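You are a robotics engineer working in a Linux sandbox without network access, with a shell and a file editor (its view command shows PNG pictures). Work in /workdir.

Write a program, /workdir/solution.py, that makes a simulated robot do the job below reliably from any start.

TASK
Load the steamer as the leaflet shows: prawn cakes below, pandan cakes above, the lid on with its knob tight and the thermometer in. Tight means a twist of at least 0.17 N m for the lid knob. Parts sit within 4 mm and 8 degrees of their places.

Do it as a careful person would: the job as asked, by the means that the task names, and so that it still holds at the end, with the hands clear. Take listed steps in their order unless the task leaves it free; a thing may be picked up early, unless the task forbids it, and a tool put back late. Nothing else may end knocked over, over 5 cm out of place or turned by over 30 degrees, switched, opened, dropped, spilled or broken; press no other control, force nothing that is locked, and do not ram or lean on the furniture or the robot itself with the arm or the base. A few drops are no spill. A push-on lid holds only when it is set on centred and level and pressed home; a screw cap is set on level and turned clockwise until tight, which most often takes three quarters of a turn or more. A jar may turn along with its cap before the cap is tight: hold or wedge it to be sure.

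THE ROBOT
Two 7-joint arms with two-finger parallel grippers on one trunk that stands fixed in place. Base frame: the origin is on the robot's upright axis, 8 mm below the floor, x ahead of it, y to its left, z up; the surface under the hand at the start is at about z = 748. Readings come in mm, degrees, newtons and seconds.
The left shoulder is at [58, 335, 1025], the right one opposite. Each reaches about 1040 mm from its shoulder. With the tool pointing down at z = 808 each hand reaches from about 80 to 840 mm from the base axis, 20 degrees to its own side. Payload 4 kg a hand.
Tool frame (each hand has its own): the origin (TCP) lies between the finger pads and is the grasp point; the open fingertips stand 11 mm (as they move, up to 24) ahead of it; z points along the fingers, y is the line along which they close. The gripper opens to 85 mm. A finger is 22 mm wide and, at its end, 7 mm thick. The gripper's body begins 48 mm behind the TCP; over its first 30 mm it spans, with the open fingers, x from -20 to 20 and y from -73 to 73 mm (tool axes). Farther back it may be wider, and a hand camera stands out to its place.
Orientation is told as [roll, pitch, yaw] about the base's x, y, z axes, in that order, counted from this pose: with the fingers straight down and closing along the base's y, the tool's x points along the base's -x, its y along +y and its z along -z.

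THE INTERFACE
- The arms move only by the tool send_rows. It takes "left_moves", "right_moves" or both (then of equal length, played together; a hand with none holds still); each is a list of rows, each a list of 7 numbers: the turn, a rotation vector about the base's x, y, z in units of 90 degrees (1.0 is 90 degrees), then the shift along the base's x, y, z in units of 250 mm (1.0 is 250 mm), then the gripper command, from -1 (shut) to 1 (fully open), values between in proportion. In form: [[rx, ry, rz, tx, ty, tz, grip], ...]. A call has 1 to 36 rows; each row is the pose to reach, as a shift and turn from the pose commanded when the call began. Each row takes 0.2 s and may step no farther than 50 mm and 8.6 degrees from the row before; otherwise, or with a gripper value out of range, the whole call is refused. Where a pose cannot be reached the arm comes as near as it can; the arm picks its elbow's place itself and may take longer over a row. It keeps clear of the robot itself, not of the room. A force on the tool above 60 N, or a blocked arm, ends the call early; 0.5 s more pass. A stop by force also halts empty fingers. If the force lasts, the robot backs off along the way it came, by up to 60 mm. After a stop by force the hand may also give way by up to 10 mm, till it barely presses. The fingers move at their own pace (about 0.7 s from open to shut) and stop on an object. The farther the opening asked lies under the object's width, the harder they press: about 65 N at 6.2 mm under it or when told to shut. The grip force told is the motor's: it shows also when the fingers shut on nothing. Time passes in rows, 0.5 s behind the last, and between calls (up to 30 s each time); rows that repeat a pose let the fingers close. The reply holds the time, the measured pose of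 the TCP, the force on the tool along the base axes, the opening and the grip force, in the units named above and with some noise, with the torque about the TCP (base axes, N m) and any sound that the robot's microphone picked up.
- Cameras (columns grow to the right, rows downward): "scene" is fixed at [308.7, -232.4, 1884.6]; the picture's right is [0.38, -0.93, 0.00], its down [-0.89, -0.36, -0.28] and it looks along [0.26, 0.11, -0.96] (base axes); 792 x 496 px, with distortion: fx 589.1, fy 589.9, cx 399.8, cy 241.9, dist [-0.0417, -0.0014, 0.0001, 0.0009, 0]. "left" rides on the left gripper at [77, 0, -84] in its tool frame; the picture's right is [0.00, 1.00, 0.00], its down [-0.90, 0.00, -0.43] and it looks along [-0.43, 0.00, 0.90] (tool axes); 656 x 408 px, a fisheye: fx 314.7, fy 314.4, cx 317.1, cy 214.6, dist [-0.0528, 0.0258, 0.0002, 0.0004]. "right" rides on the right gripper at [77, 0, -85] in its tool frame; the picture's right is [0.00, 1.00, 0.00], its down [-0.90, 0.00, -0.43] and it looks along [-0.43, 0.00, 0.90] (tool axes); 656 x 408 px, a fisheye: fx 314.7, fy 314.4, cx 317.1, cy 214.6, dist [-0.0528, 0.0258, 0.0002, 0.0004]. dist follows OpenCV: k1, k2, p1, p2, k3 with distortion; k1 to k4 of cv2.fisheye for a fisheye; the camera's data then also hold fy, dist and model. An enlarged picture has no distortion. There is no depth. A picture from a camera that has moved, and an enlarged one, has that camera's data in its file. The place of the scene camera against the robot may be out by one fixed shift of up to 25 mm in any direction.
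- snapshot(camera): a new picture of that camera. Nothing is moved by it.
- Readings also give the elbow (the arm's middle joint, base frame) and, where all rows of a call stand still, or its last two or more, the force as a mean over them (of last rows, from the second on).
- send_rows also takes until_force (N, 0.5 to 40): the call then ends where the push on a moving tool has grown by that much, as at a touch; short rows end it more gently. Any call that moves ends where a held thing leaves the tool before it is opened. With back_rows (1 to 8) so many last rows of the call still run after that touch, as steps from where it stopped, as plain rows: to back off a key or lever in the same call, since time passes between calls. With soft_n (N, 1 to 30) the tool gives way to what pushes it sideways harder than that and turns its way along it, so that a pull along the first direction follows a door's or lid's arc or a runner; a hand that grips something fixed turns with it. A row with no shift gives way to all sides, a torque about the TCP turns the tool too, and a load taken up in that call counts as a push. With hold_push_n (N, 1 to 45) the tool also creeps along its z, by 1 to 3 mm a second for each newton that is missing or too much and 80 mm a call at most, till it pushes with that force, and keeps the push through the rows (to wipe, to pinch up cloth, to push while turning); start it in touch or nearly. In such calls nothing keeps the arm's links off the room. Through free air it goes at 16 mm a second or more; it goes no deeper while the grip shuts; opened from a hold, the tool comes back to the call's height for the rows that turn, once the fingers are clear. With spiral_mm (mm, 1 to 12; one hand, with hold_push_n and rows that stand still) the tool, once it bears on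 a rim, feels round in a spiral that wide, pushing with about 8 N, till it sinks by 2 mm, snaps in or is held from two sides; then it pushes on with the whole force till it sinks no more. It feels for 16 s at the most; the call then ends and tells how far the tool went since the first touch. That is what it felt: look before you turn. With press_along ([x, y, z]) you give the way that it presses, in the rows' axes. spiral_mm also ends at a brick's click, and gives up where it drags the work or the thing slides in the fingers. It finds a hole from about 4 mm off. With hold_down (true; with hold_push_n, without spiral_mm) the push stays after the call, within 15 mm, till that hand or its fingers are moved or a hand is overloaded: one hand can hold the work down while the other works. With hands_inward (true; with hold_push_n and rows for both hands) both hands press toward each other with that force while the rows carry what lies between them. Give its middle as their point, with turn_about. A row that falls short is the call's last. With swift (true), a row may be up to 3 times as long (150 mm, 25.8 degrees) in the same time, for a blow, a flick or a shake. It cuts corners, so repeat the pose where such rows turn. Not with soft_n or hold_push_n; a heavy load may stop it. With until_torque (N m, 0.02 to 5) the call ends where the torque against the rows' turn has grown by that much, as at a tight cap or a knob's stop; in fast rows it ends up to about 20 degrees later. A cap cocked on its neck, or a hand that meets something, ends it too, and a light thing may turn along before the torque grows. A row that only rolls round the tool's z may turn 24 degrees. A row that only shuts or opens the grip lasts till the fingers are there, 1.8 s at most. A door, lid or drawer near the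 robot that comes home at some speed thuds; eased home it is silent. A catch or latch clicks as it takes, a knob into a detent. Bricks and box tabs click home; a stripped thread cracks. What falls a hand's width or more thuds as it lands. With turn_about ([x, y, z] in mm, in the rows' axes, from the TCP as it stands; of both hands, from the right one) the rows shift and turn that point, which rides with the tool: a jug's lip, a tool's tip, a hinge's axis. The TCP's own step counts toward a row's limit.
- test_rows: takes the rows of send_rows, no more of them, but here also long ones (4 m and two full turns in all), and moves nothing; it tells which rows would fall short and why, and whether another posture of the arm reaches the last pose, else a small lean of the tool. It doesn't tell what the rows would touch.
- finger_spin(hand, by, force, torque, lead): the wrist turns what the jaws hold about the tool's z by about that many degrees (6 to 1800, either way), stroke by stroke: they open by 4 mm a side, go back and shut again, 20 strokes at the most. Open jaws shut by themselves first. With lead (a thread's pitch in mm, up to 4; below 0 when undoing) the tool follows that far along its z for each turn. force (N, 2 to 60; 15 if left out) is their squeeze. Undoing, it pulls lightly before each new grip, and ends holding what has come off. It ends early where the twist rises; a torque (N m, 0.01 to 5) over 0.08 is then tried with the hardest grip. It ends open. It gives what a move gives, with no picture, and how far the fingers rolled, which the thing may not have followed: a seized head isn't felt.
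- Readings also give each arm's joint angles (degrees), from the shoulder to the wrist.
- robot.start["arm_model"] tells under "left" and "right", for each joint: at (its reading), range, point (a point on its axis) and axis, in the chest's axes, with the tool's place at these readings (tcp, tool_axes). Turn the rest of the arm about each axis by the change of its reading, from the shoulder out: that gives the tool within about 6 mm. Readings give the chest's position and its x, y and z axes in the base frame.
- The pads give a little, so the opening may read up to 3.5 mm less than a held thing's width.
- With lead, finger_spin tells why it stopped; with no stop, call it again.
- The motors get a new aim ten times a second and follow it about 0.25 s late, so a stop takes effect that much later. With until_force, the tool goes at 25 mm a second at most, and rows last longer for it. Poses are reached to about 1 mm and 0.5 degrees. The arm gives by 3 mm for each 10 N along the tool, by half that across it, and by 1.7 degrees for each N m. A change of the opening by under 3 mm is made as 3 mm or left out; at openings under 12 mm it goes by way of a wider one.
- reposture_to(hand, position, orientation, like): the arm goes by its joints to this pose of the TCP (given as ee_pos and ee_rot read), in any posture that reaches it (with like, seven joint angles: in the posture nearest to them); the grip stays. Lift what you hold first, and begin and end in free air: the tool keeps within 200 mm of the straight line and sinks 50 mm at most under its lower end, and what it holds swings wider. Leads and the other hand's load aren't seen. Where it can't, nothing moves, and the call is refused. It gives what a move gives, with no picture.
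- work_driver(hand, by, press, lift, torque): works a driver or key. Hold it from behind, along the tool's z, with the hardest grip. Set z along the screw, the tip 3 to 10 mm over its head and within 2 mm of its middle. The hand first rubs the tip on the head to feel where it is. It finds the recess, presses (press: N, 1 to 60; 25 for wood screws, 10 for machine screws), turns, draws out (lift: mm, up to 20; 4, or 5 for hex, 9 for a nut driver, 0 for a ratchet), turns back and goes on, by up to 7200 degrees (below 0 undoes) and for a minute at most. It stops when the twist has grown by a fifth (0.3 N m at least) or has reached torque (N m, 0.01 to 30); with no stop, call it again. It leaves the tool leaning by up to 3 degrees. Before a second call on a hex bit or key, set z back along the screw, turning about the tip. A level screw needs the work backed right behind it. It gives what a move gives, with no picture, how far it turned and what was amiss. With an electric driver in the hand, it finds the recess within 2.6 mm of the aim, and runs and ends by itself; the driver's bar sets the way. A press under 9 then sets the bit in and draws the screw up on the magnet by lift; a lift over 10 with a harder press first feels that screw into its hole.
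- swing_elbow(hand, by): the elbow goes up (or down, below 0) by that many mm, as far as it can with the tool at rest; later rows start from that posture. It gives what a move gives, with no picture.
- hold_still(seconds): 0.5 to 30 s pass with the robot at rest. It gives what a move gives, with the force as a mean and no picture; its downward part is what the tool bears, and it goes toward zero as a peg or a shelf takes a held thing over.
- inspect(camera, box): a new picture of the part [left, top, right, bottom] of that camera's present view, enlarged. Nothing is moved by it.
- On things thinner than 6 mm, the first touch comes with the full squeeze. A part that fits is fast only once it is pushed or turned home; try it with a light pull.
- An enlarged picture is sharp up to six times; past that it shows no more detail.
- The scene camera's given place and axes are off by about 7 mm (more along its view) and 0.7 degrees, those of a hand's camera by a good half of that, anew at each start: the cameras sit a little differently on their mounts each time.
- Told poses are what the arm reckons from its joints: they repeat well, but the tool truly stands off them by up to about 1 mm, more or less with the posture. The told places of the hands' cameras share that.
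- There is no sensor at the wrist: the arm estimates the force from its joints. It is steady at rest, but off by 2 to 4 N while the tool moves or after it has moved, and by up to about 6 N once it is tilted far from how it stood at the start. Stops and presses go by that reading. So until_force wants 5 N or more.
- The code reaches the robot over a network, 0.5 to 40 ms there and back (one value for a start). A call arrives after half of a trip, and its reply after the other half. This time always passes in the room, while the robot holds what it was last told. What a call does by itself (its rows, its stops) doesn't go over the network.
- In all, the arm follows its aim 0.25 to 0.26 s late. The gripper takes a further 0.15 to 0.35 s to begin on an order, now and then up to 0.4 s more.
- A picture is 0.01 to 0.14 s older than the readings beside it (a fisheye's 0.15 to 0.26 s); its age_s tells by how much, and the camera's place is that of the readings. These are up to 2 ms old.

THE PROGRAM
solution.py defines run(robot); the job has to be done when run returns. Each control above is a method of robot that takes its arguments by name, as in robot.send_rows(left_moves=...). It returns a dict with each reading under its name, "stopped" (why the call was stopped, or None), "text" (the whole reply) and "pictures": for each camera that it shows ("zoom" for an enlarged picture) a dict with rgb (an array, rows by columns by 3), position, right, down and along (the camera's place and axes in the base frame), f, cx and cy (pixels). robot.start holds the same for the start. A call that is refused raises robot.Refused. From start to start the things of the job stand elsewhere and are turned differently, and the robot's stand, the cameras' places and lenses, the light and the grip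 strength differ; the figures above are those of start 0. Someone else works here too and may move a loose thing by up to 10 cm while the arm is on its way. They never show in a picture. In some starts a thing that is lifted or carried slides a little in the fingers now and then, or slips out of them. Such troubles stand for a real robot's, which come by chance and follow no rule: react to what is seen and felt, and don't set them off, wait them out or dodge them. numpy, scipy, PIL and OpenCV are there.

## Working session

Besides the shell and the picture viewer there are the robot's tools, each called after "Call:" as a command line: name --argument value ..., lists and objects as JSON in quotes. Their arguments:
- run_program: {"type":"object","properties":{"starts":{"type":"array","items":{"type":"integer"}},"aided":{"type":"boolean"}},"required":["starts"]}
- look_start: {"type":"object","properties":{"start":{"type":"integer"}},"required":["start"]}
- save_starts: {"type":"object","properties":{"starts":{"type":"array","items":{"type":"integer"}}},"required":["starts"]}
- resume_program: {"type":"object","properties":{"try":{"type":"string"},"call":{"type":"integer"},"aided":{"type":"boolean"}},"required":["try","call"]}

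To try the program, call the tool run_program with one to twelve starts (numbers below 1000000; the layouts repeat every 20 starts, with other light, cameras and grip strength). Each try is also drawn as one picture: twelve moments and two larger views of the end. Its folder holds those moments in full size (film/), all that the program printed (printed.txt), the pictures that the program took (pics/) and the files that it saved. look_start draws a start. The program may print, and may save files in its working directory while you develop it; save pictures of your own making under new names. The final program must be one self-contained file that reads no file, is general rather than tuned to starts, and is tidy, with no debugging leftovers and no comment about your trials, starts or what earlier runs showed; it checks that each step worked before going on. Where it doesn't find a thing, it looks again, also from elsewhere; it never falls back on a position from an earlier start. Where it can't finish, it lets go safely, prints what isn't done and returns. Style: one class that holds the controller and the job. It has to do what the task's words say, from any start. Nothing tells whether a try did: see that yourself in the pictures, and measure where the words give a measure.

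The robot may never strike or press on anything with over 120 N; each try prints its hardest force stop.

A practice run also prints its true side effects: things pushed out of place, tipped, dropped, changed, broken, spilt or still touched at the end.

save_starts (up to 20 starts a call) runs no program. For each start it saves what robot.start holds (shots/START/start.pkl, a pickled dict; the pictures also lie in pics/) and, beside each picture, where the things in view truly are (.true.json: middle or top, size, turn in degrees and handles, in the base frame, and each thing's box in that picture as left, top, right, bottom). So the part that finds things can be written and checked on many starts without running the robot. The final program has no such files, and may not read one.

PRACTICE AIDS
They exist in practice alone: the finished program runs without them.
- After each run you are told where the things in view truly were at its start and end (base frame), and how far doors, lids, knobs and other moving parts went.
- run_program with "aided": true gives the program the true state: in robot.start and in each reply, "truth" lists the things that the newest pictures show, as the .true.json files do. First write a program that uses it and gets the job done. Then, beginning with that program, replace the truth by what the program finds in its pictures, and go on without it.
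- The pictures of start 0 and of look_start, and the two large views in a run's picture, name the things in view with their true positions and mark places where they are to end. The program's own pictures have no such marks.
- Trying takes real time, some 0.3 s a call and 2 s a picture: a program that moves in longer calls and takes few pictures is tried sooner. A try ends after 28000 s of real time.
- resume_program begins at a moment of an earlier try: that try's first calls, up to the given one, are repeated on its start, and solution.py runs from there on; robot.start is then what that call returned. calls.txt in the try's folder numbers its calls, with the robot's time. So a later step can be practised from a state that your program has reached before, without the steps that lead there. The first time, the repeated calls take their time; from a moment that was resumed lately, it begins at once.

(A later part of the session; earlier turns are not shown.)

```bash
cd /workdir; cat dev/p1.py
```

```text
"""Loads the rice cake steamer: two tiers of cakes, the lid, its knob and the thermometer.

Lengths are in mm, angles in degrees, forces in N. A pose is a pair (position, axes).
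Parts are found by fitting their outlines to the edges in the hand cameras' pictures.
"""
from collections import namedtuple
from contextlib import suppress
from functools import partial
from itertools import count, product, takewhile

import cv2
import numpy as np
from scipy.ndimage import maximum_filter1d, uniform_filter1d
from scipy.optimize import least_squares, linear_sum_assignment
from scipy.spatial.distance import cdist
from scipy.spatial.transform import Rotation

X, Y, Z = UPRIGHT = np.eye(3)


# ---------------------------------------------------------------- geometry

def norm(v):
    return np.linalg.norm(v, axis=-1)


def unit(v):
    return v / (norm(v)[..., None] + 1e-12)


def flat(v):
    return v * np.array([1.0, 1.0, 0.0])


def turn(vector):
    return Rotation.from_rotvec(np.array(vector, float), degrees=True).as_matrix()


def turn_of(axes):
    return Rotation.from_matrix(axes).as_rotvec(degrees=True)


def angle(a, b):
    return np.degrees(np.arccos(np.clip(unit(a) @ unit(b), -1, 1)))


def swing(a, b):
    """The rotation vector that takes direction a to direction b."""
    return unit(np.cross(a, b)) * angle(a, b)


def toward(degrees):
    a = np.radians(degrees)
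    return np.stack([np.cos(a), np.sin(a), 0 * a], -1)


def bearing(v):
    return np.degrees(np.arctan2(v[1], v[0]))


def wrap(degrees, period=360):
    return (degrees + period / 2) % period - period / 2


# ---------------------------------------------------------------- the parts

# An upright part's frame stands at the middle of its foot; one that may lie any way has it in its widest piece.
# period: the turn after which it looks the same. edges: rows of a point and its tangent.
# grain: the pixel size at which to search for them. contour: gives the edges that depend on the eye's place.
# bulk: cylinders (x, y, top, radius) for the hands to keep clear of. rests: the heights and tilts at which it may lie.
Shape = namedtuple("Shape", "radius height period edges grain bulk grip contour rests", defaults=[None, None, ()])
# Where the fingertips take a part (height, distance from its axis), and the openings to come, hold and let go with.
Grip = namedtuple("Grip", "height out wide firm loose")
Found = namedtuple("Found", "shape at axes score")


def tilt_of(part):
    return angle(part.axes[:, 2], Z)


def ring(radius, z, points, middle=0 * Z):
    a = np.arange(points) * 360 / points
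    return np.hstack([middle + radius * toward(a) + Z * z, toward(a + 90)])


def line(a, b, points):
    return np.hstack([np.linspace(a, b, points), np.tile(unit(np.subtract(b, a)), (points, 1))])


def belly(eye, radius, z, bend, points):
    """The outline of a rounded underside: a tube of radius bend that runs round a ring."""
    rows = ring(radius, z, points)
    out, away = unit(flat(rows[:, :3])), eye - rows[:, :3]
    sight = (away * out).sum(1) + 1j * away[:, 2]
    slope = np.angle(sight) - np.sign(sight.imag) * np.arccos(np.minimum(bend / abs(sight), 1))
    rows[:, :3] += bend * (out * np.cos(slope)[:, None] + Z * np.sin(slope)[:, None])
    return rows[slope < -0.1 * (eye[2] > z)]


def cup_contour(eye):
    cake = ring(21.1, 20, 24)
    at_rim = cake[:, :3] + (eye - cake[:, :3]) * 6 / (eye[2] - 20)
    return np.vstack([belly(eye, 12.4, 14.2, 11.1, 60), cake[norm(flat(at_rim)) < 20.5]])


def gauge_contour(eye):
    dial, stem, side = (17, -5, 6), (2, 6, 33), unit(np.cross(Z, eye))
    face = [ring(1.3, -7, 12), ring(14.75, -6, 48), ring(16, -6, 36)] if angle(eye, -Z) < 70 else []
    flanks = [line(s * r * side + Z * low, s * r * side + Z * high, (high - low) // 2)
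              for r, low, high in (dial, stem) for s in (1, -1)]
    rows = unhidden(eye, [(17, -5), (17, 6), (2, 6), (2, 33)], np.vstack([ring(17, -5, 36), ring(17, 6, 36), *face, *flanks]))
    return rows[abs(rows[:, 3:] @ unit(eye)) < 0.96]


def unhidden(eye, profile, rows):
    """The edges that are not behind a round part with this profile of corners (radius, z)."""
    radii, heights = np.transpose(profile)
    way = rows[:, None, :3] + unit(eye - rows[:, None, :3]) * np.geomspace(1, 50, 16)[:, None]
    return rows[(norm(way[..., :2]) > np.interp(way[..., 2], heights, radii, 0, 0) - 0.1).all(1)]


def turned_contour(eye, profile, marks):
    """The outline of a round part from any side and the rings that mark it, in even steps as they are seen."""
    radii, heights = np.transpose(profile)
    at_eye = radii[1:] + np.diff(radii) / np.diff(heights) * (eye[2] - heights[1:])
    facing = np.degrees(np.arccos(np.clip(at_eye / (norm(eye[:2]) + 1e-9), -1, 1)))
    rows = [ring(r, z, int(6 * r)) for r, z in marks]
    for (r, z), below, above in zip(profile[1:], facing, facing[1:]):
        corner = ring(r, z, int(6 * r))
        around = angle(flat(corner[:, :3]), flat(eye))
        rows.append(corner[(around < below) != (around < above)])
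    for k, side in product(np.flatnonzero(facing % 180), (1, -1)):
        a, b = (r * toward(bearing(eye) + side * facing[k]) + Z * z for r, z in profile[k:k + 2])
        rows.append(line(a, b, int(norm(b - a))))
    rows = np.vstack(rows)
    lengths = np.cumsum(norm(np.cross(rows[:, 3:], unit(eye))))
    return unhidden(eye, profile, rows[np.diff(lengths // 2.5, prepend=0) > 0])


def fallen(shape, profile, marks, tilts):
    """A round part that may lie at any of these tilts."""
    rests = [((np.array(profile) @ toward(tilt - 90)[:2]).max(), tilt) for tilt in tilts]
    contour = partial(turned_contour, profile=profile, marks=[profile[0], profile[-1], *marks])
    return Shape(shape.radius, profile[0][1], 12, np.zeros((0, 6)), 0.65, [(0, 0, 0, shape.radius)], shape.grip, contour, rests)


HOLES = 53 * toward(54 + 72 * np.arange(5))
VENTS = [r * toward(a + 72 * k) for k in range(5)
         for r, a in ((20, 0), (20, 36), (40, 18), (52, 18), (64, 18), (76, 13.42), (76, 22.58))]
HANDLE = np.vstack([line([-14, y, 53], [14, y, 53], 8) for y in (116.3, 125.3)]
                   + [line([s * x, 103, 53], [s * (x - 1.1), 113, 53], 8) for x in (20.7, 29.7) for s in (1, -1)])
BOARD = np.array([[0, 210, 0], [0, -210, 0], [134, -210, 265], [134, 210, 265]], float)
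GROMMET = np.array([56.0, 0, 35])
LEVELS = np.array([0, 68, 106, 144])
NESTING, PLATE, CUP_SEAT, KNOB_SEAT = 8, 12.5, 7.5, 44.5
THREAD_TURNS, THREAD_PITCH = 4, 1.0

POT = Shape(97, 76, 180, np.vstack([ring(92.9, 76, 50), ring(95.1, 76, 50), HANDLE, HANDLE * [1, -1, 1, 1, -1, 1]]), 0.8,
            [(0, 0, 76, 97), (0, 100, 58, 30), (0, -100, 58, 30)])
TIER = Shape(97, 46, 72, np.vstack([ring(92.9, 46, 50), ring(95.1, 46, 50)] + [ring(17, PLATE, 24, hole) for hole in HOLES]
                                   + [ring(1.8, PLATE, 4, vent) for vent in VENTS]), 0.8,
             [(0, 0, 46, 97)], Grip(24, 94, 25, 0, 20))
CUP = Shape(24, 26, 12, np.vstack([ring(23.35, 26, 60), ring(21.75, 26, 48)]), 0.3,
            [(0, 0, 26, 24)], Grip(14.5, 0, 62, 45, 54), cup_contour)
LID = Shape(96, 52, 360, np.vstack([ring(95.6, 9, 50), ring(89.4, 9, 50), ring(9.9, 40, 24), ring(7.9, 0, 24, GROMMET)]), 0.8,
            [(0, 0, 10, 96), (0, 0, 22, 80), (0, 0, 52, 10), (*GROMMET, 8)], Grip(25.5, 0, 45, 0, 40))
KNOBBED_LID = LID._replace(edges=np.vstack([LID.edges[LID.edges[:, 2] < 40], ring(15.9, 66, 36)]), bulk=LID.bulk + [(0, 0, 69, 18)])
KNOB = Shape(18, 24, 12, ring(15.9, 24, 60), 0.3, [(0, 0, 24, 18)], Grip(9, 0, 50, 30, 48),
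             partial(belly, radius=16.8, z=12.2, bend=0, points=28))
GAUGE = Shape(17, 36, 12, np.zeros((0, 6)), 0.7, [(0, 0, 0, 17)], Grip(0, 0, 46, 28, 42), gauge_contour,
              [(6, 0), (40, 180), (16.2, 90), (17.3, 118)])
FALLEN_CUP = fallen(CUP, [(15.5, -20), (15.5, -14.1), (19.6, -14), (22.9, -10.6), (23.6, -4.4), (23.6, 6)],
                    [(13.4, -20), (22, 6)], np.linspace(0, 180, 14))
FALLEN_KNOB = fallen(KNOB, [(11, -18), (11, -11), (17, -6), (17, 4), (16, 6)], [], range(60, 181, 15))
LEAFLET = Shape(210, 265, 360, np.vstack([line(BOARD[k - 1], BOARD[k], 30) for k in range(4)]), 3,
                [(x, y, min(2 * x, 265), 14) for x in range(10, 200, 20) for y in range(-200, 201, 20)])

SLIDE, SLIDE_TURN, SHIFT, SHIFT_TILT, FREE = [0, 1], [0, 1, 5], [0, 1, 2], [0, 1, 2, 3, 4], [0, 1, 2, 3, 4, 5]


# ---------------------------------------------------------------- pictures

def fisheye_stretch(pic, off_axis):
    return 1 + sum(k * off_axis ** (2 * i + 2) for i, k in enumerate(pic["dist"]))


def project(pic, points):
    """Pixels of points, as complex numbers: column + i row."""
    d = points - pic["position"]
    side, depth = d @ pic["right"] + 1j * (d @ pic["down"]), d @ pic["along"]
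    if pic.get("model") == "fisheye":
        off_axis = np.arctan2(abs(side), depth)
        side = side / (abs(side) + 1e-9) * off_axis * fisheye_stretch(pic, off_axis)
    else:
        side = side / np.maximum(depth, 1)
    return pic["cx"] + pic["f"] * side.real + 1j * (pic["cy"] + pic.get("fy", pic["f"]) * side.imag)


def ray(pic, pixel):
    side = (pixel.real - pic["cx"]) / pic["f"] + 1j * (pixel.imag - pic["cy"]) / pic.get("fy", pic["f"])
    if pic.get("model") == "fisheye":
        off_axis = abs(side)
        for _ in range(6):
            off_axis = abs(side) / fisheye_stretch(pic, off_axis)
        side *= np.tan(off_axis) / (abs(side) + 1e-9)
    return unit(pic["along"] + side.real * pic["right"] + side.imag * pic["down"])


def sample(image, pixels):
    pixels = np.atleast_2d(pixels)
    return cv2.remap(image, np.float32(pixels.real), np.float32(pixels.imag), cv2.INTER_LINEAR)


def in_sight(pic, points):
    """Whether points lie in the picture and are not behind the fingers of the hand that took it."""
    pixels = project(pic, points)
    rows, columns = pic["rgb"].shape[:2]
    seen = (abs(pixels.real - columns / 2) < columns / 2 - 4) & (abs(pixels.imag - rows / 2) < rows / 2 - 4)
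    seen &= unit(points - pic["position"]) @ pic["along"] > 0.53
    tcp, axes, opening = pic["hand"]
    eye, local = (pic["position"] - tcp) @ axes, (points - tcp) @ axes
    for x in (11, 0, -11):
        share = (eye[0] - x) / np.maximum(eye[0] - local[..., 0], 1)
        y, z = (eye[k] + share * (local[..., k] - eye[k]) for k in (1, 2))
        finger = (abs(abs(y) - opening / 2 - 7) < 8.5) & (z < fingertip(opening) + 2)
        seen &= (share > 1) | ~(finger | (z < -8) & (abs(y) > opening / 2 + z + 8))
    return seen


def fingertip(opening):
    return np.interp(opening, [0, 34, 48, 70, 85], [24, 22.5, 20.5, 16, 11])


def edge_field(rgb):
    """Squared step in log brightness at each pixel, with twice the direction across the edge as its phase."""
    light = cv2.GaussianBlur(np.log(np.float32(rgb) + 12), (0, 0), 0.9)
    slope = cv2.Sobel(light, -1, 1, 0) + 1j * cv2.Sobel(light, -1, 0, 1)
    return (slope * slope).mean(2) / 6


def edges_at(pic, shrink):
    if shrink not in pic:
        pic[shrink] = edge_field(cv2.resize(pic["rgb"], None, fx=1 / shrink, fy=1 / shrink, interpolation=cv2.INTER_AREA))
    return pic[shrink]


def shrink_for(pic, at, grain):
    """By how much to shrink the picture for pixels of about that many mm."""
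    return max(1, round(grain * pic["f"] / norm(at - pic["position"])))


def outline(pic, shape, at, axes):
    """The visible edge points of a part, their pixels, and the directions across the edges."""
    rows = np.vstack([shape.edges, shape.contour((pic["position"] - at) @ axes)]) if shape.contour else shape.edges
    points, tangents = at + rows[:, :3] @ axes.T, rows[:, 3:] @ axes.T
    seen = in_sight(pic, points)
    pixels = project(pic, points[seen])
    along = project(pic, points[seen] + 0.1 * tangents[seen]) - pixels
    return points[seen], pixels, 1j * along / (abs(along) + 1e-12), len(points)


def shares(across, total):
    """How much each visible outline point counts: all directions alike, so that wood grain matches nothing."""
    weights = 1.01 - (across ** 2 * np.conj(across ** 2).mean()).real
    return weights / weights.sum() * min(1, 2 * len(across) / total)


def search(pic, shape, poses, span, plane=Z):
    """For each pose, the place within span of it, in the given plane, where the outline matches best."""
    shrink = shrink_for(pic, poses[0][0], shape.grain)
    reach = int(span * pic["f"] / norm(poses[0][0] - pic["position"]) / shrink) + 1
    field = edges_at(pic, shrink)
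    field = np.pad(field / (abs(field) + 0.015), reach + 1)
    windows = np.lib.stride_tricks.sliding_window_view(field, (2 * reach + 1,) * 2)
    results = []
    for at, axes in poses:
        points, pixels, across, total = outline(pic, shape, at, axes)
        if len(points) > 8:
            small = (pixels + 0.5 + 0.5j) / shrink
            patches = windows[small.imag.astype(int) + 1, small.real.astype(int) + 1]
            votes = np.tensordot(np.conj(across) ** 2 * shares(across, total), patches, 1).real
            row, column = np.unravel_index(votes.argmax(), votes.shape)
            middle = points.mean(0)
            sight = ray(pic, project(pic, middle) + shrink * (column - reach + 1j * (row - reach)))
            moved = pic["position"] + sight * ((middle - pic["position"]) @ plane) / (sight @ plane)
            results.append(Found(shape, at + moved - middle, axes, votes.max()))
    return sorted(results, key=lambda f: -f.score)


def edges_across(pic, pixels, across, shrink):
    """The edge field at these pixels, turned so that an edge of the expected direction is real and positive."""
    field, spots = edges_at(pic, shrink), (pixels + 0.5 + 0.5j) / shrink - 0.5 - 0.5j
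    return (sample(field.real, spots) + 1j * sample(field.imag, spots)) * np.conj(across) ** 2


def nearest_edges(pic, pixels, across, shrink):
    """How far across each outline point the likeliest edge lies, in pixels, and how clear it is (0 to 1)."""
    steps = np.arange(-4, 4.1, 0.5)
    values = edges_across(pic, pixels[:, None] + across[:, None] * steps, across[:, None], shrink)
    strength = np.sqrt(np.maximum(2 * values.real - abs(values), 0))
    before, here, after = strength[:, :-4], strength[:, 2:-2], strength[:, 4:]
    peak = (here >= strength[:, 1:-3]) & (here >= strength[:, 3:-1])
    clear = peak * here / (here + 0.06)
    best = (clear * np.exp(-steps[2:-2] ** 2 / 12)).argmax(1)
    before, here, after, clear = (v[np.arange(len(best)), best] for v in (before, here, after, clear))
    between = np.clip((after - before) / (4 * here - 2 * before - 2 * after + 1e-6), -0.5, 0.5)
    return shrink * (steps[2:-2][best] + between), clear


def agreement(pic, shape, at, axes):
    """How well a part's outline agrees with the picture's edges: near 1 when it is there, near 0 when not."""
    _, pixels, across, total = outline(pic, shape, at, axes)
    if len(pixels) < 8:
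        return 0
    values = edges_across(pic, pixels, across, shrink_for(pic, at, shape.grain / 2))[0]
    return (values.real / (abs(values) + 0.005)) @ shares(across, total)


def refine(pics, shape, at, axes, free, frame=UPRIGHT):
    """Moves a part's outline onto the edges; free lists which of the frame's three shifts and three turns may change."""
    for grain in shape.grain / np.repeat([1, 2, 4], 4):
        matrix, pull = 0.02 * np.eye(len(free)), np.zeros(len(free))
        for pic in pics:
            points, pixels, across, _ = outline(pic, shape, at, axes)
            if len(points) < 8:
                continue
            shrink, size = shrink_for(pic, at, grain), norm(at - pic["position"]) / pic["f"]
            gap, clear = nearest_edges(pic, pixels, across, shrink)
            nudges = [frame[:, k] if k < 3 else np.radians(np.cross(frame[:, k - 3], points - at)) for k in free]
            slopes = size * np.array([((project(pic, points + n) - pixels) / across).real for n in nudges])
            weighted = slopes * clear / (1 + (gap / shrink / 1.5) ** 4)
            matrix, pull = matrix + weighted @ slopes.T, pull + weighted @ gap * size
        step = np.zeros(6)
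        step[free] = np.linalg.solve(matrix, pull)
        at, axes = at + frame @ step[:3], turn(frame @ step[3:]) @ axes
    return Found(shape, at, axes, np.mean([agreement(pic, shape, at, axes) for pic in pics]))


def fit(pic, shape, poses, span, free, frame=UPRIGHT, tries=1):
    """The best fit of a part near any of these poses."""
    fits = [refine([pic], shape, f.at, f.axes, free, frame) for f in search(pic, shape, poses, span, frame[:, 2])[:tries]]
    return max(fits, key=lambda f: f.score, default=Found(shape, *poses[0], 0))


def plan_view(pic, z, grain):
    """The picture laid onto the level z, the point under each of its pixels, and which of them are seen."""
    steps = np.arange(-1.3, 1.3, grain / (pic["position"][2] - z)) * (pic["position"][2] - z)
    points = flat(pic["position"]) + Z * z + X * steps[None, :, None] + Y * steps[:, None, None]
    return sample(pic["rgb"], project(pic, points)), points, in_sight(pic, points)


def peaks(votes, points, apart, least):
    top = (votes == cv2.dilate(votes, np.ones((int(apart),) * 2))) & (votes > least)
    return points[top][np.argsort(-votes[top])]


def circles(pic, radius, z, least):
    """Middles of level circles of that radius at that height, the clearest first."""
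    grain = 1.2 if radius < 50 else 2.5
    view, points, seen = plan_view(pic, z, grain)
    field = edge_field(view) * seen
    field /= abs(field) + 0.03
    steps = np.arange(-int(radius / grain) - 3, int(radius / grain) + 4)
    spokes = steps[None, :] + 1j * steps[:, None]
    mask = np.exp(-(abs(spokes) - radius / grain) ** 2 + 2j * np.angle(spokes))
    mask /= abs(mask).sum()
    votes = cv2.filter2D(field.real, -1, mask.real) + cv2.filter2D(field.imag, -1, mask.imag)
    return peaks(votes, points, radius / grain, least)
```

```bash
cd /workdir; cat dev/p2.py; cat dev/h.py; cat dev/x4.py; cat dev/x2.py; cat dev/x7.py; cat dev/mkr.py; cat dev/sub.py
```

```text
# ---------------------------------------------------------------- finding the parts

def colour(pic, points):
    return np.log(sample(pic["rgb"], project(pic, points))[0] + 8.0)


def ring_colours(pic, part, *rings):
    return colour(pic, part.at + np.vstack([ring(r, z, 24) for r, z in rings])[:, :3] @ part.axes.T)


def flavour_of(pic, cup):
    """Both kinds have a topping that is redder than the cake; a pandan cake is green."""
    cake = ring_colours(pic, cup, (15, 20.5), (18, 22))
    topping = ring_colours(pic, cup, (4, 23), (7, 23), (8.5, 23)).mean(0) - np.median(cake, 0)
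    if topping @ [1, -1, 0] > 0.08:
        return "pandan" if np.percentile(cake @ [-1, 2, -1], 80) - topping @ [0, 1, -1] > 0.27 else "prawn"


def lying(at, rests):
    return [(at + Z * z, turn(Z * a) @ turn(Y * tilt))
            for z, tilt in rests for a in np.arange(0, 360, 8 / max(toward(tilt)[1], 0.02))]


def looks_right(pic, part):
    """A cup that is open toward the camera shows its topping, and the knob is darker than what is around it."""
    if part.shape is FALLEN_CUP:
        turned_away = angle(part.axes[:, 2], pic["position"] - part.at) > 70
        return turned_away or bool(flavour_of(pic, part._replace(at=foot_of(part))))
    middle = part._replace(at=part.at + Z * 24 * (part.shape is KNOB), axes=UPRIGHT)
    top, around = (ring_colours(pic, middle, rim)[:, 0] for rim in ((12, 0), (35, -24)))
    return np.percentile(top, 25) < np.median(around)


def foot_of(fallen):
    return fallen.at + fallen.shape.height * fallen.axes[:, 2]


def locate(pic, shape, at, span, free):
    """A part that rests near this place, however it is turned."""
    if shape is GAUGE:
        return fit(pic, shape, lying(at, shape.rests), span, SLIDE_TURN, tries=6)
    if shape.radius < 50:
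        fits = [fit(pic, shape, lying(at, [rest]), span, free, tries=2) for rest in shape.rests]
        fits = fits or [fit(pic, shape, [(at, UPRIGHT)], span, SLIDE)]
        return max((f._replace(score=f.score * looks_right(pic, f)) for f in fits), key=lambda f: f.score)
    heights = range(-24, 25, 3) if free is FREE else [0]
    if shape is LID or shape is KNOBBED_LID:
        lid = fit(pic, shape, [(at + Z * z, UPRIGHT) for z in heights], span, free[:-1], tries=3)
        red = uniform_filter1d(colour(pic, lid.at + ring(56, 34, 360)[:, :3]) @ [1, -1, 0], 15, mode="wrap")
        lid = refine([pic], shape, lid.at, turn(Z * red.argmax()), free)
        return lid._replace(score=lid.score * (red.max() - np.median(red) > 0.3))
    turns = range(0, shape.period, 1 if shape is POT else 3)
    return fit(pic, shape, [(at + Z * z, turn(Z * a)) for z in heights for a in turns], span, free, tries=6)


def triangulate(pics, part):
    """A part that was found in the first picture, fitted to all of them."""
    sight = unit(part.at - pics[0]["position"])
    return max((refine(pics, part.shape, part.at + d * sight, part.axes, FREE) for d in range(-8, 9, 4)), key=lambda f: f.score)


def in_fingers(pic, part):
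    """A held part as the picture shows it. It counts as slid only where that fits clearly better."""
    tcp, axes, _ = pic["hand"]
    pads, fits = tcp + 14 * axes[:, 2], []
    twists, free = (range(-4, 5, 2), FREE) if part.shape is TIER else ([0], SHIFT_TILT if part.shape is LID else SHIFT + [4])
    for tilts, slides, span in (([0], (0, -1.5, 1.5), 2.5), (range(-15, 16, 3), range(-6, 10, 3), 8)):
        pivots = turn([tilt * axes[:, 1] + twist * axes[:, 2] for tilt, twist in product(tilts, twists)])
        poses = [(pads + pivot @ (part.at - pads) + slide * axes[:, 2], pivot @ part.axes) for pivot, slide in product(pivots, slides)]
        fits.append(fit(pic, part.shape, poses, span, free, axes, tries=6))
    return max(fits, key=lambda f: f.score - 0.008 * (angle(f.axes[:, 2], part.axes[:, 2]) + norm(f.at - part.at)))


def cup_in_hole(pic, place):
    """The cup at this place, which leans markedly if it has caught on the hole's edge."""
    tilts = [UPRIGHT] + [turn(tilt * toward(a)) for tilt in range(5, 41, 5) for a in np.arange(0, 360, 300 / tilt)]
    poses = [(place + Z * (17 + z) - 17 * axes[:, 2], axes) for axes in tilts for z in (0, 3)]
    level, caught = (fit(pic, CUP, some, 9, SHIFT_TILT, tries=8) for some in (poses[:1], poses))
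    return max([level] + [caught] * int(tilt_of(caught) > 9), key=lambda f: f.score - 0.004 * tilt_of(f))


def seated(pic, place):
    cup = cup_in_hole(pic, place)
    return cup.score > 0.4 and norm(flat(cup.at - place)) < 4 and tilt_of(cup) < 5 and bool(flavour_of(pic, cup))


def strays_in(tier, above, aslant):
    """The cups that two pictures show in a tier, however they lie: first those on its plate, then those on others."""
    holes = HOLES @ tier.axes.T
    caught = [cup_in_hole(aslant, place) for place in tier.at + holes + Z * CUP_SEAT]
    caught = [cup._replace(shape=FALLEN_CUP, at=cup.at - FALLEN_CUP.height * cup.axes[:, 2]) for cup in caught]
    for height in (PLATE, PLATE + 18):
        spots = tier.at + Z * height + np.vstack([holes, -holes, 0 * Z])
        cups = caught + [locate(above, FALLEN_CUP, spot, 24, FREE) for spot in spots]
        cups = [triangulate([above, aslant], cup) for cup in cups]
        yield from sorted((cup for cup in cups if cup.score > 0.55), key=lambda f: -f.score)


def clutter_in(pic, z):
    """Points at which the picture shows something on the table, and the middles of small things."""
    view, points, seen = plan_view(pic, z + 15, 1.5)
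    field = edge_field(view) * cv2.erode(np.uint8(seen), np.ones((7, 7)))
    strong = cv2.blur(np.float32(abs(field) > 0.06), (4, 4))[::4, ::4] > 0.2
    field /= abs(field) + 0.06
    total, real, imaginary = (cv2.GaussianBlur(v, (0, 0), 9) for v in (abs(field), field.real, field.imag))
    return points[::4, ::4][strong], peaks(total - np.hypot(real, imaginary), points, 35, 0.07)


def candidates(pic, shape, z):
    """Places on the table at which the picture may show this part."""
    if shape is GAUGE:
        return clutter_in(pic, z)[1] - Z * 15
    if shape.rests:
        return circles(pic, shape.radius - 0.7, z + 14, 0.25) - Z * 14
    radius, _, rim = shape.edges[0, :3]
    return circles(pic, radius + 0.7, z + rim, 0.3)[:4 if radius > 50 else 40] - Z * rim


def leaflets_in(pics, pot):
    """The leaflets that stand at the back of the table."""
    fits = []
    for pic in pics:
        poses = [(np.array([pot[0] + x, pic["position"][1] + y, pot[2]]), turn(Z * a))
                 for x, y, a in product((180, 270), range(-420, 421, 70), range(-8, 9, 2))]
        fits += [refine(pics, LEAFLET, f.at, f.axes, SLIDE_TURN) for f in search(pic, LEAFLET, poses, 70)[:6]]
    kept = []
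    for found in sorted(fits, key=lambda f: -f.score):
        if found.score * len(pics) > 0.8 and all(norm(found.at - other.at) > 600 for other in kept):
            kept.append(found)
    return kept


def camera_at(pic, at, axes):
    return {**pic, "position": at, "right": axes[:, 0], "down": axes[:, 1], "along": axes[:, 2]}


def remounted(pic, error):
    """The picture with its camera shifted and turned in its own axes."""
    axes = np.column_stack([pic["right"], pic["down"], pic["along"]])
    return camera_at(pic, pic["position"] + axes @ error[:3], axes @ turn(error[3:6]))


def mount_errors(series):
    """From each camera's views of a tier: how the cameras sit, the table's height, and the misfit that is left."""
    def holes(at, axes):
        return at + (HOLES + Z * PLATE) @ axes.T

    def misfit(x):
        errors = []
        for views, own in zip(series, x[1:].reshape(-1, 9)):
            true = holes([own[6], own[7], x[0]], turn(Z * own[8]))
            errors.append(own[:6] * np.repeat([0.3 / 4, 0.3 / 0.4], 3))
            for pic, tier in views:
                gaps = project(remounted(pic, own), true) - project(pic, holes(tier.at, tier.axes))
                errors.append(np.r_[gaps.real, gaps.imag] * norm(tier.at - pic["position"]) / pic["f"])
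        return np.concatenate(errors)

    tiers = [views[0][1] for views in series]
    guess = [[0] * 6 + [*tier.at[:2], bearing(tier.axes[:, 0])] for tier in tiers]
    best = least_squares(misfit, np.r_[tiers[0].at[2], np.ravel(guess)])
    return best.x[1:].reshape(-1, 9)[:, :6], best.x[0], best.fun.std()


# ---------------------------------------------------------------- the arms

SIDE = {"left": 1, "right": -1}
OTHER = {"left": "right", "right": "left"}
SHOULDER = {hand: np.array([58.0, 335 * side, 1025]) for hand, side in SIDE.items()}
EYE, EYE_AXES = np.array([77.0, 0, -84]), turn(Y * -25.5) @ turn(Z * 90)
ASLANT = (-5, 50)                                 # leans of the hand at which the camera looks down at a slant
HOME_JOINTS = [0, 20, 0, 85, 0, 75, 0]
# Spots to look down on (x, and y from the pot toward the hand's side), with the camera's heading toward that side.
VANTAGES = {"left": [(650, 260, 0), (440, 290, 80), (400, 100, 0)],
            "right": [(660, 240, 0), (720, 480, 0), (440, 470, 80), (400, 220, 0)]}


def tool(heading, lean=0.0):
    """Tool axes with the camera on the heading's side and the wrist leaning away from that side."""
    return turn(Z * heading) @ turn(Y * -lean) @ np.diag([1.0, -1.0, -1.0])


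def coordinates(at, axes, near):
    """A tool pose as position, swing from straight down, and the heading that is nearest to the given one."""
    lean = swing(-Z, axes[:, 2])
    return np.r_[at, lean, near + wrap(bearing(turn(-lean) @ axes[:, 0]) - near)]


def pose_at(stop):
    return stop[:3].copy(), turn(stop[3:6]) @ tool(stop[6])


def steps(a, b, shift, twist):
    change = b - a
    rows = max(norm(change[:3]) / shift, (norm(change[3:6]) + abs(change[6])) / twist, 1)
    return list(np.linspace(a, b, int(np.ceil(rows)) + 1)[1:])


def wrist_of(hand, at, axes):
    return at - 310 * axes[:, 2] - SHOULDER[hand]


def overreach(hand, at, axes):
    """The level shift by which a pose lies beyond the arm's reach."""
    wrist = wrist_of(hand, at, axes)
    return unit(flat(wrist)) * max(0, norm(flat(wrist)) - np.sqrt(720 ** 2 - wrist[2] ** 2))


def excess(value, limit, scale):
    return (max(value - limit, 0) / scale) ** 2


def strain(hand, at, axes):
    """How awkward a pose is for the arm with its elbow up; about 100 at the end of its reach or of a joint."""
    wrist = wrist_of(hand, at, axes)
    reach = norm(wrist)
    fold = np.degrees(np.arccos(min(reach / 820, 1)))
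    forearm = turn(unit(np.cross(Z, wrist)) * fold) @ unit(wrist)
    bend, roll = angle(forearm, axes[:, 2]), abs(bearing(forearm @ axes))
    twist = angle(np.cross(Z, wrist), np.cross(forearm, axes[:, 2]))
    elbow_out = -axes[1, 2] * (hand == "left")    # pointing right swings that elbow toward the furniture
    return (excess(reach, 690, 3) + excess(300, reach, 5) + excess(fold + 8, angle(Z, wrist), 2.5)
            + excess(bend, 102, 1.5) + excess(25, bend, 2.5) + excess(twist, 80, 6)
            + excess(roll, 0, 60) + excess(roll, 125, 4) + excess(elbow_out, 0.4, 0.025))


def hand_points(opening):
    """Points on the hand in tool axes, each with the room that it needs; those on the fingers need none."""
    tip, half = fingertip(opening), opening / 2
    rows = [(x, half + y, tip - z, 0) for x in (-11, 0, 11) for y, z in ((0, 0), (7, 0), (14, 8), (14, 20), (17, 32))]
    rows += [(x, y, z, 4) for x in (-16, 16) for y, z in ((half + 24, tip - 45), (66, -55), (66, -100))]
    rows += [(97, 15, -91, 6), (70, 15, -75, 6), (-55, 25, -90, 6), (85, 50, -145, 10), (105, 45, -200, 10)]
    rows += [(x, -y, z, room) for x, y, z, room in rows]
    line_of_sight = [(25, 0, -18, 1), (48, 0, -47, 1)]
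    return np.array(rows + line_of_sight + [(0, 0, -150, 50), (0, 0, -230, 58), (0, 0, -310, 70)])


def gaps_to(points, cylinders, side=1):
    """How far points are from each cylinder; with side -1, from its wall as seen from within."""
    across = cdist(points[:, :2], cylinders[:, :2]) - cylinders[:, 3]
    return np.maximum(side * across, points[:, 2:3] - cylinders[:, 2])


def alike(pose, other):
    """Whether two tool poses put the fingers at much the same places."""
    return norm(pose[0] - other[0]) < 15 and (abs((pose[1] * other[1]).sum(0)) > 0.98).all()


def upward(axes):
    """The steepest way up that keeps a part between the fingers, per mm of rise."""
    up = Z - axes[2, 1] * axes[:, 1]
    return up / up[2]


def grip_pose(shape, at, heading, lean=0, side=1):
    """The tool pose that holds an upright part at this place."""
    axes = tool(heading, lean)
    pads = at + side * shape.grip.out * axes[:, 1] + Z * (shape.grip.height + 8 + 9 * abs(axes[2, 0]))
    return pads - (fingertip(shape.grip.loose - 10) - 8) * axes[:, 2], axes


def fork_pose(lid, yaw):
    """The tool pose that has the lid's grommet between the fingertips, with the hand leaning away from the knob."""
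    axes = tool(yaw, -55)
    return lid + turn(Z * yaw) @ (GROMMET - [1.5, 0, 10]) - axes @ [11, 0, fingertip(18)], axes


# ======== development harness
import sys, time, pickle, traceback
np.set_printoptions(precision=1,suppress=True,linewidth=220)
T0=time.time(); LOG=open('log.txt','w',1); _print=print; S={'n':0,'truth':None,'me':None,'calls':0}
def log(*a): _print('%4.0f %5.0f #%d'%(time.time()-T0,S['me'].readings['time_s'] if S['me'] else 0,S['calls']),*a,file=LOG)
def print(*a): log('PRINT',*a); _print(*a)
NAMES={id(POT):'steamer pot',id(TIER):'steamer tier',id(CUP):'cake',id(LID):'steamer lid',id(KNOBBED_LID):'steamer lid',id(KNOB):'lid knob',id(GAUGE):'thermometer',id(FALLEN_CUP):' cake',id(FALLEN_KNOB):' knob',id(LEAFLET):'leaflet'}
def versus(f):
    n=NAMES.get(id(f.shape),'?'); c=f.at+f.axes[:,2]*(15 if f.shape is GAUGE else f.shape.height/2+3*(f.shape.height<0))
    L=[t for t in S['truth'] or [] if t['name'].endswith(n)]
    s='%s %s yaw %.1f tilt %.1f score %.2f'%(n,f.at,bearing(f.axes[:,0]),angle(f.axes[:,2],-Z if f.shape is GAUGE else Z),f.score)
    if L:
        t=min(L,key=lambda t:norm(c-t['centre'])); s+=' ERR %s yaw %.1f ttilt %d'%(c-t['centre'],wrap(bearing(f.axes[:,0])-t['yaw'],f.shape.period) if f.shape.period>12 else 0,t['tilt'])
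    return s
def wrapf(name):
    g=globals()[name]
    def w(*a,**k):
        r=g(*a,**k); c=sys._getframe(1).f_code.co_name
        if c not in('locate','<listcomp>') or name=='locate': log('   ',name,c,versus(r))
        return r
    globals()[name]=w
wrapf('fit'); wrapf('locate')
class Counted:
    def __init__(s,r): s.r=r; s.start=r.start; s.Refused=r.Refused
    def __getattr__(s,k):
        def f(**kw): S['calls']+=1; return getattr(s.r,k)(**kw)
        return f
class Dev(SteamerLoader):
    def play(s,h,stops,*a,**k):
        f=sys._getframe(1); c=f.f_code.co_name+'<'+f.f_back.f_code.co_name
        try: return super().play(h,stops,*a,**k)
        finally:
            r=s.readings; ex=[l[:160] for l in r['text'].split('\n') if not l.startswith(('stops so','left_','right_','chest','time_s','left joints','right joints','stopped'))]
            e=coordinates(*s.pose(h),stops[-1][6])-stops[-1]
            log(h[0],c,s.pose(h)[0],'h%.0f l%.0f'%(s.aim[h][6],norm(s.aim[h][3:6])),'e',e[:3],'%.1f'%norm(e[3:]),'F',s.read(h,'contact_force'),'M%.2f'%s.read(h,'moment')[2],'o',r[h+'_opening'],r[h+'_gripper_force'],'j',np.round(r[h+'_joint angles']).astype(int),(r['stopped'] or '')[:110],ex or '',*(['GIVE',(s.pose('right')[0]-s.aim['right'][:3])[:2],s.read('right','contact_force')[0],'S%.0f'%s.screwed] if 'round_knob' in c else []))
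    def picture(s,h,*a):
        p=super().picture(h,*a); S['n']+=1; c=sys._getframe(1).f_code.co_name
        q={k:v for k,v in p.items() if k!='rgb'}; q['png']=cv2.imencode('.png',p['rgb'])[1]; q['truth']=S['truth']; q['table']=s.table; q['held']=s.in_hand(h)[1:3] if h in s.held else None; q['top']=s.parts[s.top][1:3] if s.top in s.parts else None
        pickle.dump(q,open('p%03d.pkl'%S['n'],'wb')); log('PIC',S['n'],h,c); return p
    def state(s):
        d={k:v for k,v in s.__dict__.items() if k not in('robot','readings','tier_views')}
        d['parts']={n:(NAMES[id(p.shape)],*p[1:]) for n,p in s.parts.items()}; d['lens']={h:{k:v for k,v in s.robot.start['pictures'][h].items() if k!='rgb'} for h in SIDE}; return d
    def persist(s,step,tries):
        S['step']=S.get('step',-1)+1; pickle.dump((S['calls'],S['step'],s.state()),open('state%d.pkl'%S['step'],'wb'))
        log('STEP',S['step'],getattr(step,'func',step).__name__); r=super().persist(step,tries)
        if S['step']==2:
            log('table',s.table,s.mount,'clutter',len(s.clutter))
            for n,p in s.parts.items(): log('   ',n,p.at,'%.2f'%p.score)
        return r
    def job(s): return super().job()[S.get('step',-1)+1:LAST]
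    def let_go(s,h):
        if sys.exc_info()[1]: log('TRACE',[f.name for f in traceback.extract_tb(sys.exc_info()[2])],sys.exc_info()[1])
        return super().let_go(h)
LAST=99; RESUME=None
def run(robot):
    r=Counted(robot)
    for k in('snapshot','inspect'):
        def f(k=k,**kw):
            S['calls']+=1; x=getattr(robot,k)(**kw); S['truth']=x.get('truth'); return x
        setattr(r,k,f)
    me=S['me']=Dev(r)
    if RESUME:
        import base64; R=pickle.loads(base64.b64decode(RESUME))
        S['calls'],step,d=R if isinstance(R,tuple) else R[min(R,key=lambda t:abs(t-robot.start['time_s']))]
        S['step']=step-1; sh={NAMES[id(x)]:x for x in(POT,TIER,CUP,KNOBBED_LID,LID,KNOB,GAUGE,LEAFLET)}
        r.start=dict(r.start,pictures={h:dict(v,rgb=np.zeros((408,656,3),np.uint8)) for h,v in d.pop('lens').items()})
        d['parts']={n:Found(sh[p[0]],*p[1:]) for n,p in d['parts'].items()}; me.__dict__.update(d)
        if 'last' in d: globals()['LAST']=d['last']
        if 'slipped' in d: h=d['slipped']; me.parts[me.handled]=me.parts[me.handled]._replace(at=me.pose(h)[0]-Z*35); me.let_go(h)
    try: me.run()
    except Exception: log(traceback.format_exc()); raise
    log('END cpu',time.process_time())

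_regard=Dev.regard; RNG=np.random.default_rng(); DROPS={}
def regard(s,h):
    sh=s.parts[s.held[h][0]].shape; k=S['step']
    if sh is KNOB and not DROPS.get(k) or sh is CUP and DROPS.get(k,0)<2 and RNG.random()<0.45:
        DROPS[k]=DROPS.get(k,0)+1; top=s.parts[s.top].at
        if sh is CUP and (RNG.random()<0.7 or not s.vacated[h]): at=top+toward(RNG.uniform(0,360))*RNG.uniform(20,88)+Z*RNG.uniform(75,100)
        else: at=s.vacated[h][0]+Z*RNG.uniform(60,110)
        ax=tool(s.aim[h][6],RNG.uniform(15,45))@s.held[h][2]
        s.travel(h,*s.holding(h,at,ax)); n=s.part_with(h); s.set_opening(h,62); log('DROP',n,at); raise RuntimeError('test drop of '+n)
    return _regard(s,h)
Dev.regard=regard

Dev.fill=lambda s,f: True
_play=Dev.play
def play(s,h,stops,*a,**k):
    try: return _play(s,h,stops,*a,**k)
    finally:
        if S.get('step') in (9,10) and h=='left' and s.opening[h]==30:
            s.robot.snapshot(camera='right'); T=S['truth']
            T={(t['name'],round(t['centre'][2]/9)):t for t in T}.values()
            log('TRUTH',' | '.join('%d %d %d %d'%(*t['centre'],t['yaw']) for t in sorted(T,key=lambda t:t['centre'][2]) if t['name'] in('steamer pot','steamer tier','steamer lid','lid knob')),'S%.0f'%s.screwed,h[0],s.opening[h],sys._getframe(2).f_code.co_name)
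Dev.play=play

V=dict(l=0,e=0,d=0,kind='R',n=0,on=False,ph='')
def state(s,tag):
    s.robot.inspect(camera='right' if V['ph'].startswith('st') else 'left',box=[220,80,420,300])
    L=[(t['name'][:12],*t['centre'],t['yaw'],t['tilt']) for t in S['truth'] if abs(t['centre'][0]-s.parts['pot'].at[0])<80 and abs(t['centre'][1]-s.parts['pot'].at[1])<80]
    log('STATE',repr((tag,V['ph'],'',L))); return L
_play=Dev.play
def play(s,h,stops,*a,**k):
    try: return _play(s,h,stops,*a,**k)
    finally:
        c=sys._getframe(2).f_code.co_name
        if V['on'] and c not in('park','look_down','make_ready'): V['k']=V.get('k',0)+1; state(s,h[0]+c+('%d'%s.opening[h])+('.%d'%V['k'] if V['ph'][:2] in('st','li','do') else ''))
Dev.play=play
def phase(p): V.update(ph=p,k=0,on=True)
def hold_lid(s,lid):
    yaw=bearing(lid.axes[:,0]); at,axes=fork_pose(lid.at,yaw)
    s.travel("right", at + Z * 22, axes, 24); phase('close')
    if s.move("right", at, shift=4, until_force=8) and s.aim["right"][2] > at[2] + 3: raise RuntimeError("met grommet")
    s.set_opening("right", 0)
    shift = flat(s.parts["upper tier"].at - lid.at); shift = unit(shift) * min(norm(shift), 2) * (norm(shift) < 5)
    phase('lift%d'%V['l'])
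    if V['l']==0: s.move("right", at+shift+Z*3, axes, shift=1.5)
    if V['l']==1: s.move("right", at+Z*3.5, axes); s.move("right", at+shift+Z*3.5, axes)
    if V['l']==2: s.play("right", [coordinates(at+Z*z, axes, s.aim['right'][6]) for z in (7,3.5)]); s.move("right", at+shift+Z*3.5, axes)
    phase('free%d'%V['l'])
    return shift + Z * 2
def tighten1(s):
    V['on']=False
    lid = s.examine_top("right", KNOBBED_LID)
    T=[t for t in S['truth'] if t['name']=='steamer tier']; L=[t for t in S['truth'] if t['name']=='steamer lid']
    u=s.parts['upper tier']; s.parts['upper tier']=u._replace(at=flat(lid.at+np.subtract(max(T,key=lambda t:t['centre'][2])['centre'],L[0]['centre']))+Z*u.at[2])
    seat, ahead = lid.at + Z * KNOB_SEAT, bearing(lid.at - SHOULDER["left"])
    short = norm(overreach("left", *grip_pose(KNOB, seat, 0)))
    lean, half = (short / 3.2, 50) if short > 11 else (0, 100)
    s.park("right")
    s.travel("left", *grip_pose(KNOB, seat + Z * 20, ahead - half, lean), KNOB.grip.loose)
    seat += np.mean([s.knob_offset(seat, heading, lean) for heading in (ahead - half, ahead + half)], 0)
    seat += hold_lid(s,lid)
    h=ahead+half
    if V['kind']=='L':
        phase('drop'); s.set_opening('right',36); V['on']=False; s.move('right',by=Z*20); return True
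    if V['kind']=='R':
        s.round_knob(seat, h, lean, until_force=10)
        while True:
            s.set_opening("left", 30); b=min(1400-s.screwed,2*half); s.round_knob(seat-Z*.5,h-b,lean,until_torque=.7)
            s.set_opening('left',44); s.round_knob(seat,h,lean)
            if s.screwed>1399: break
        s.set_opening('left',0)
    else:
        h-=RNG.uniform(0,2*half-95)
        s.round_knob(seat,h-40,lean); s.set_opening('left',0); s.round_knob(seat,h,lean); s.screwed=1410
    phase('feel%d'%V['e'])
    s.set_opening('right',19); up=Z*(1.5 if V['e'] else -.5)
    s.round_knob(seat+up,h,lean)
    tight=s.turn_by_feel(seat+up,h-95,lean)
    phase('down%d%d'%(V['e'],V['d']))
    s.set_opening("right", 36)
    s.round_knob(seat+up*V['e'], s.aim["left"][6] + wrap(s.yaw - bearing(lid.axes[:, 0])) + 2, lean)
    s.move("left", by=Z * (-2+1.5*V['d'])-up*V['e'])
    s.set_opening("left", 44); V['on']=False
    for hand in SIDE: s.move(hand, by=Z * 20, shift=10)
    if not tight: print('not tight')
    return True
RNG=np.random.default_rng()
def tighten(s):
    t0=time.time(); k=0
    while time.time()-t0<3600:
        V.update(l=int(RNG.integers(3)),e=int(RNG.integers(2)),d=int(RNG.integers(2)),kind='R' if k==0 else 'TLL'[k%3]); k+=1
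        ok=SteamerLoader.persist(s,partial(tighten1,s),1)
        if not ok and k==1: k=0
        if V['kind']!='L' or not ok:
            phase('st'); SteamerLoader.persist(s,s.straighten_lid,2); V['on']=False
    return True
Dev.tighten=tighten
"""mkr.py run:step:last[:call] ... [x*.py]"""
import sys,pickle,base64,re,os,numpy as np
os.system('/workdir/dev/mk.sh'); R={}; extra=''
for a in sys.argv[1:]:
    if a.endswith('.py'): extra+=open('/workdir/dev/'+a).read(); continue
    run,step,last,*call=a.split(':'); D=f'/workdir/runs/{run}/'
    c,k,d=pickle.load(open(D+f'state{step}.pkl','rb')); d['last']=int(last); d['tag']=run
    if isinstance(d['vacated'],list): d['vacated']={'right':d['vacated'],'left':[pickle.load(open(D+'state3.pkl','rb'))[2]['parts']['lower tier'][1]]}
    if call:
        G=[np.array(re.search(r'\[(.*?)\]',l)[1].split(),float) for l in open(D+'log.txt') if 'fit grasp cake' in l and c<int(l.split()[2][1:])<int(call[0])]
        N=[min(d['parts'],key=lambda n:np.linalg.norm(d['parts'][n][1]-g)) for g in G]
        N=list(dict.fromkeys(n for n,g in zip(N,G) if 'cake' in n and np.linalg.norm(d['parts'][n][1]-g)<15))
        for n in N[:-1]: d['parts'].pop(n)
        c=int(call[0]); d['handled']=N[-1]; d.pop('aim')
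        d['slipped']={'l':'left','r':'right'}[next(l.split()[3] for l in open(D+'log.txt') if f' #{c} ' in l)]
    t=float(open(D+'calls.txt').readlines()[c-1].split()[1]); R[t]=(c,k,d); print(run,'call',c,t)
open('/workdir/solution.py','a').write("RESUME='%s'\n"%base64.b64encode(pickle.dumps(R)).decode()+extra)
def sub(f,a,b,n=1):
    f='/workdir/dev/'+f+'.py'; s=open(f).read(); assert s.count(a)==n,(f,a,s.count(a)); open(f,'w').write(s.replace(a,b))
def between(f,a,z,b):
    """replace from start of a up to (not including) z"""
    f='/workdir/dev/'+f+'.py'; s=open(f).read(); assert s.count(a)==1,(f,a,s.count(a)); i=s.index(a); j=s.index(z,i+len(a)); open(f,'w').write(s[:i]+b+s[j:])
```

```bash
cd /workdir; cat dev/u17.py; cat dev/res.py; cat dev/vt.py; cat dev/rg.sh; ls runs | tail -30
```

```text
import sys; a=sys.argv[1:]; sys.argv=sys.argv[:1]
from u15 import *
N=collections.Counter(); K=collections.Counter(); T=collections.Counter()
for D in sorted(sum((glob.glob('/workdir/runs/'+x+'*') for x in a),[])):
    prev=None; out=[]; P=collections.Counter()
    for l in open(D+'/log.txt'):
        if ' PRINT ' in l: P[l.split('PRINT')[1].strip().replace('Setback: ','')[:45]]+=1
        if ' STATE ' in l:
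            tag,kind,d=parse(l)
            if not(len(d['pot']) and len(d['lid']) and len(d['tier'])==2): continue
            if prev and prev['lid'][0,4]<4:
                for k in('prawn','pandan'): prev[k]=prev[k][prev[k][:,4]<2]
                c={k:ch(prev[k],d[k],d['pot'][0]) for k in d}
                Y=[y for k in('prawn','pandan') for _,y in c[k]]
                tilt=any(abs(y[4])>4 for y in Y); ev=tilt or any(abs(y[3])>2.5 for y in Y) or abs(c['tier'][-1][1][3])>1.5
                N[kind,tag]+=1; K[kind,tag]+=ev; T[kind,tag]+=tilt
                if ev: out.append('%s %s%s'%(l.split()[2],kind,'!'*tilt))
            prev=d
    print(D[-3:],*out,dict(P))
for ph in sorted({k[0] for k in N}): print(ph,'  '.join('%s %d%s/%d'%(k[1].replace('set_opening','o').replace('straighten_lid','m').replace('tighten1','m').replace('hold_lid','m'),K[k],'!'*T[k],N[k]) for k in sorted(N,key=lambda k:k[1].split('.')[-1]) if k[0]==ph and (N[k]>8 or K[k])))
"""end state per run, from the pictures' truth (aided) """
import sys,glob,re
for run in sys.argv[1:]:
    for d in sorted(glob.glob(f'/workdir/runs/{run}*')):
        step=0; out=[]
        for l in open(d+'/log.txt'):
            if ' STEP ' in l: step=int(l.split('STEP')[1].split()[0])
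            if ' PRINT ' in l: out.append('%d%s %s'%(step,l.split()[2],l.split('PRINT')[1].strip().replace('Setback: ','')[:60]))
        print(d.split('/')[-1],l.split()[:3],*out,sep='; ')
import sys,pickle,glob,time,os
sys.path.insert(0,'/workdir/dev')
from sol import *
from mont import mont
np.set_printoptions(precision=2,suppress=True,linewidth=220)
def load(f,x=None):
    p=pickle.load(open(f+'.pkl','rb'))
    if isinstance(p['hand'],str):
        h=p['hand']; p['name']=h; p['hand']=(*p['poses'][h],p.get('opening',{h:85})[h])
    return p if x is None else corrected(p,x[p['name']])
def corrected(pic,x):
    A=np.stack([pic['right'],pic['down'],pic['along']],1); B=A@turn(x[3:6])
    return {**pic,'position':pic['position']+A@x[:3],'right':B[:,0],'down':B[:,1],'along':B[:,2]}
def draw(pic,items,k=1):
    im=cv2.resize(pic['rgb'][...,::-1],None,fx=k,fy=k,interpolation=cv2.INTER_CUBIC)
    for shape,f in items:
        for u in outline(pic,shape,f[0],f[1])[1]:
            u=(u+.5+.5j)*k-.5-.5j; cv2.circle(im,(int(u.real*16),int(u.imag*16)),20,(255,0,255),-1,cv2.LINE_AA,4)
    return im
def truth(run): return pickle.load(open(run+'/truth.pkl','rb'))
def get(T,n,p): return sorted([t for t in T if t['name']==n],key=lambda t:norm(np.array(t['centre'][:2])-p[:2]))[0]
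def foot(t): return np.array([*t['centre'][:2],t['foot_top_z'][0]])
import json
def shot(s,h):
    st=pickle.load(open(f'/workdir/shots/{s}/start.pkl','rb')); p=dict(st['pictures'][h])
    p['hand']=(np.array(st[h+'_ee_pos']),Rotation.from_euler('xyz',st[h+'_ee_rot'],degrees=True).as_matrix()@np.diag([-1.,1,-1]),85)
    T={}
    for c in('scene','left','right'):
        for t in json.load(open(f'/workdir/shots/{s}/pics/000_{c}.true.json'))['things']: T[(t['name'],tuple(t['centre']))]=t
    return p,list(T.values())
SHOTS=list(range(20))+list(range(200,260))
def pl(run,n):
    p=pickle.load(open(f'/workdir/runs/{run}/p{n:03d}.pkl','rb')); p['rgb']=cv2.imdecode(p.pop('png'),1); return p
def drawf(pic,fs,k=1): return draw(pic,[(f.shape,(f.at,f.axes)) for f in fs],k)
def pics_of(run,caller):
    return [int(l.split('PIC')[1].split()[0]) for l in open(f'/workdir/runs/{run}/log.txt') if ' PIC ' in l and l.split()[-1]==caller]
def sheet(ims,cols,w,out='/workdir/pics/a.png'):
    h=int(max(i.shape[0]*w/i.shape[1] for i in ims)); S=np.zeros((-(-len(ims)//cols)*h,cols*w,3),np.uint8)
    for k,i in enumerate(ims):
        j=cv2.resize(i,(w,int(i.shape[0]*w/i.shape[1])),interpolation=cv2.INTER_AREA); S[k//cols*h:k//cols*h+len(j),k%cols*w:k%cols*w+w]=j
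    cv2.imwrite(out,S)
#!/bin/bash
# rg.sh run from to [pattern] [width]
awk -v a=$2 -v b=$3 '{n=substr($3,2)+0} n>=a && n<=b' /workdir/runs/$1/log.txt | grep -v -E "seated.*score 0\.[0-3]|listcomp.*score 0\.[0-5]|note_cakes|likely_places.*score 0\.[0-4]" | grep -E "${4:-.}" | sed -E 's/^ *[0-9]+ +[0-9]+ //; s/ +/ /g; s/\[ /[/g; s/ \]/]/g; s/steamer //; s/stopped in row ([0-9]+) \((left|right) hand\): the force on the tool changed.*/TOUCH/; s/\. / /g; s/\.\]/]/g' | cut -c1-${5:-170}
057_start400
057_start402
057_start403
057_start404
057_start409
057_start410
057_start411
057_start412
057_start414
057_start416
057_start418
057_start435
058_start440
058_start441
058_start455
059_start414
060_start403
061_start402
061_start403
061_start404
061_start406
061_start407
061_start408
061_start409
061_start410
061_start411
061_start412
061_start414
061_start417
tmp
```

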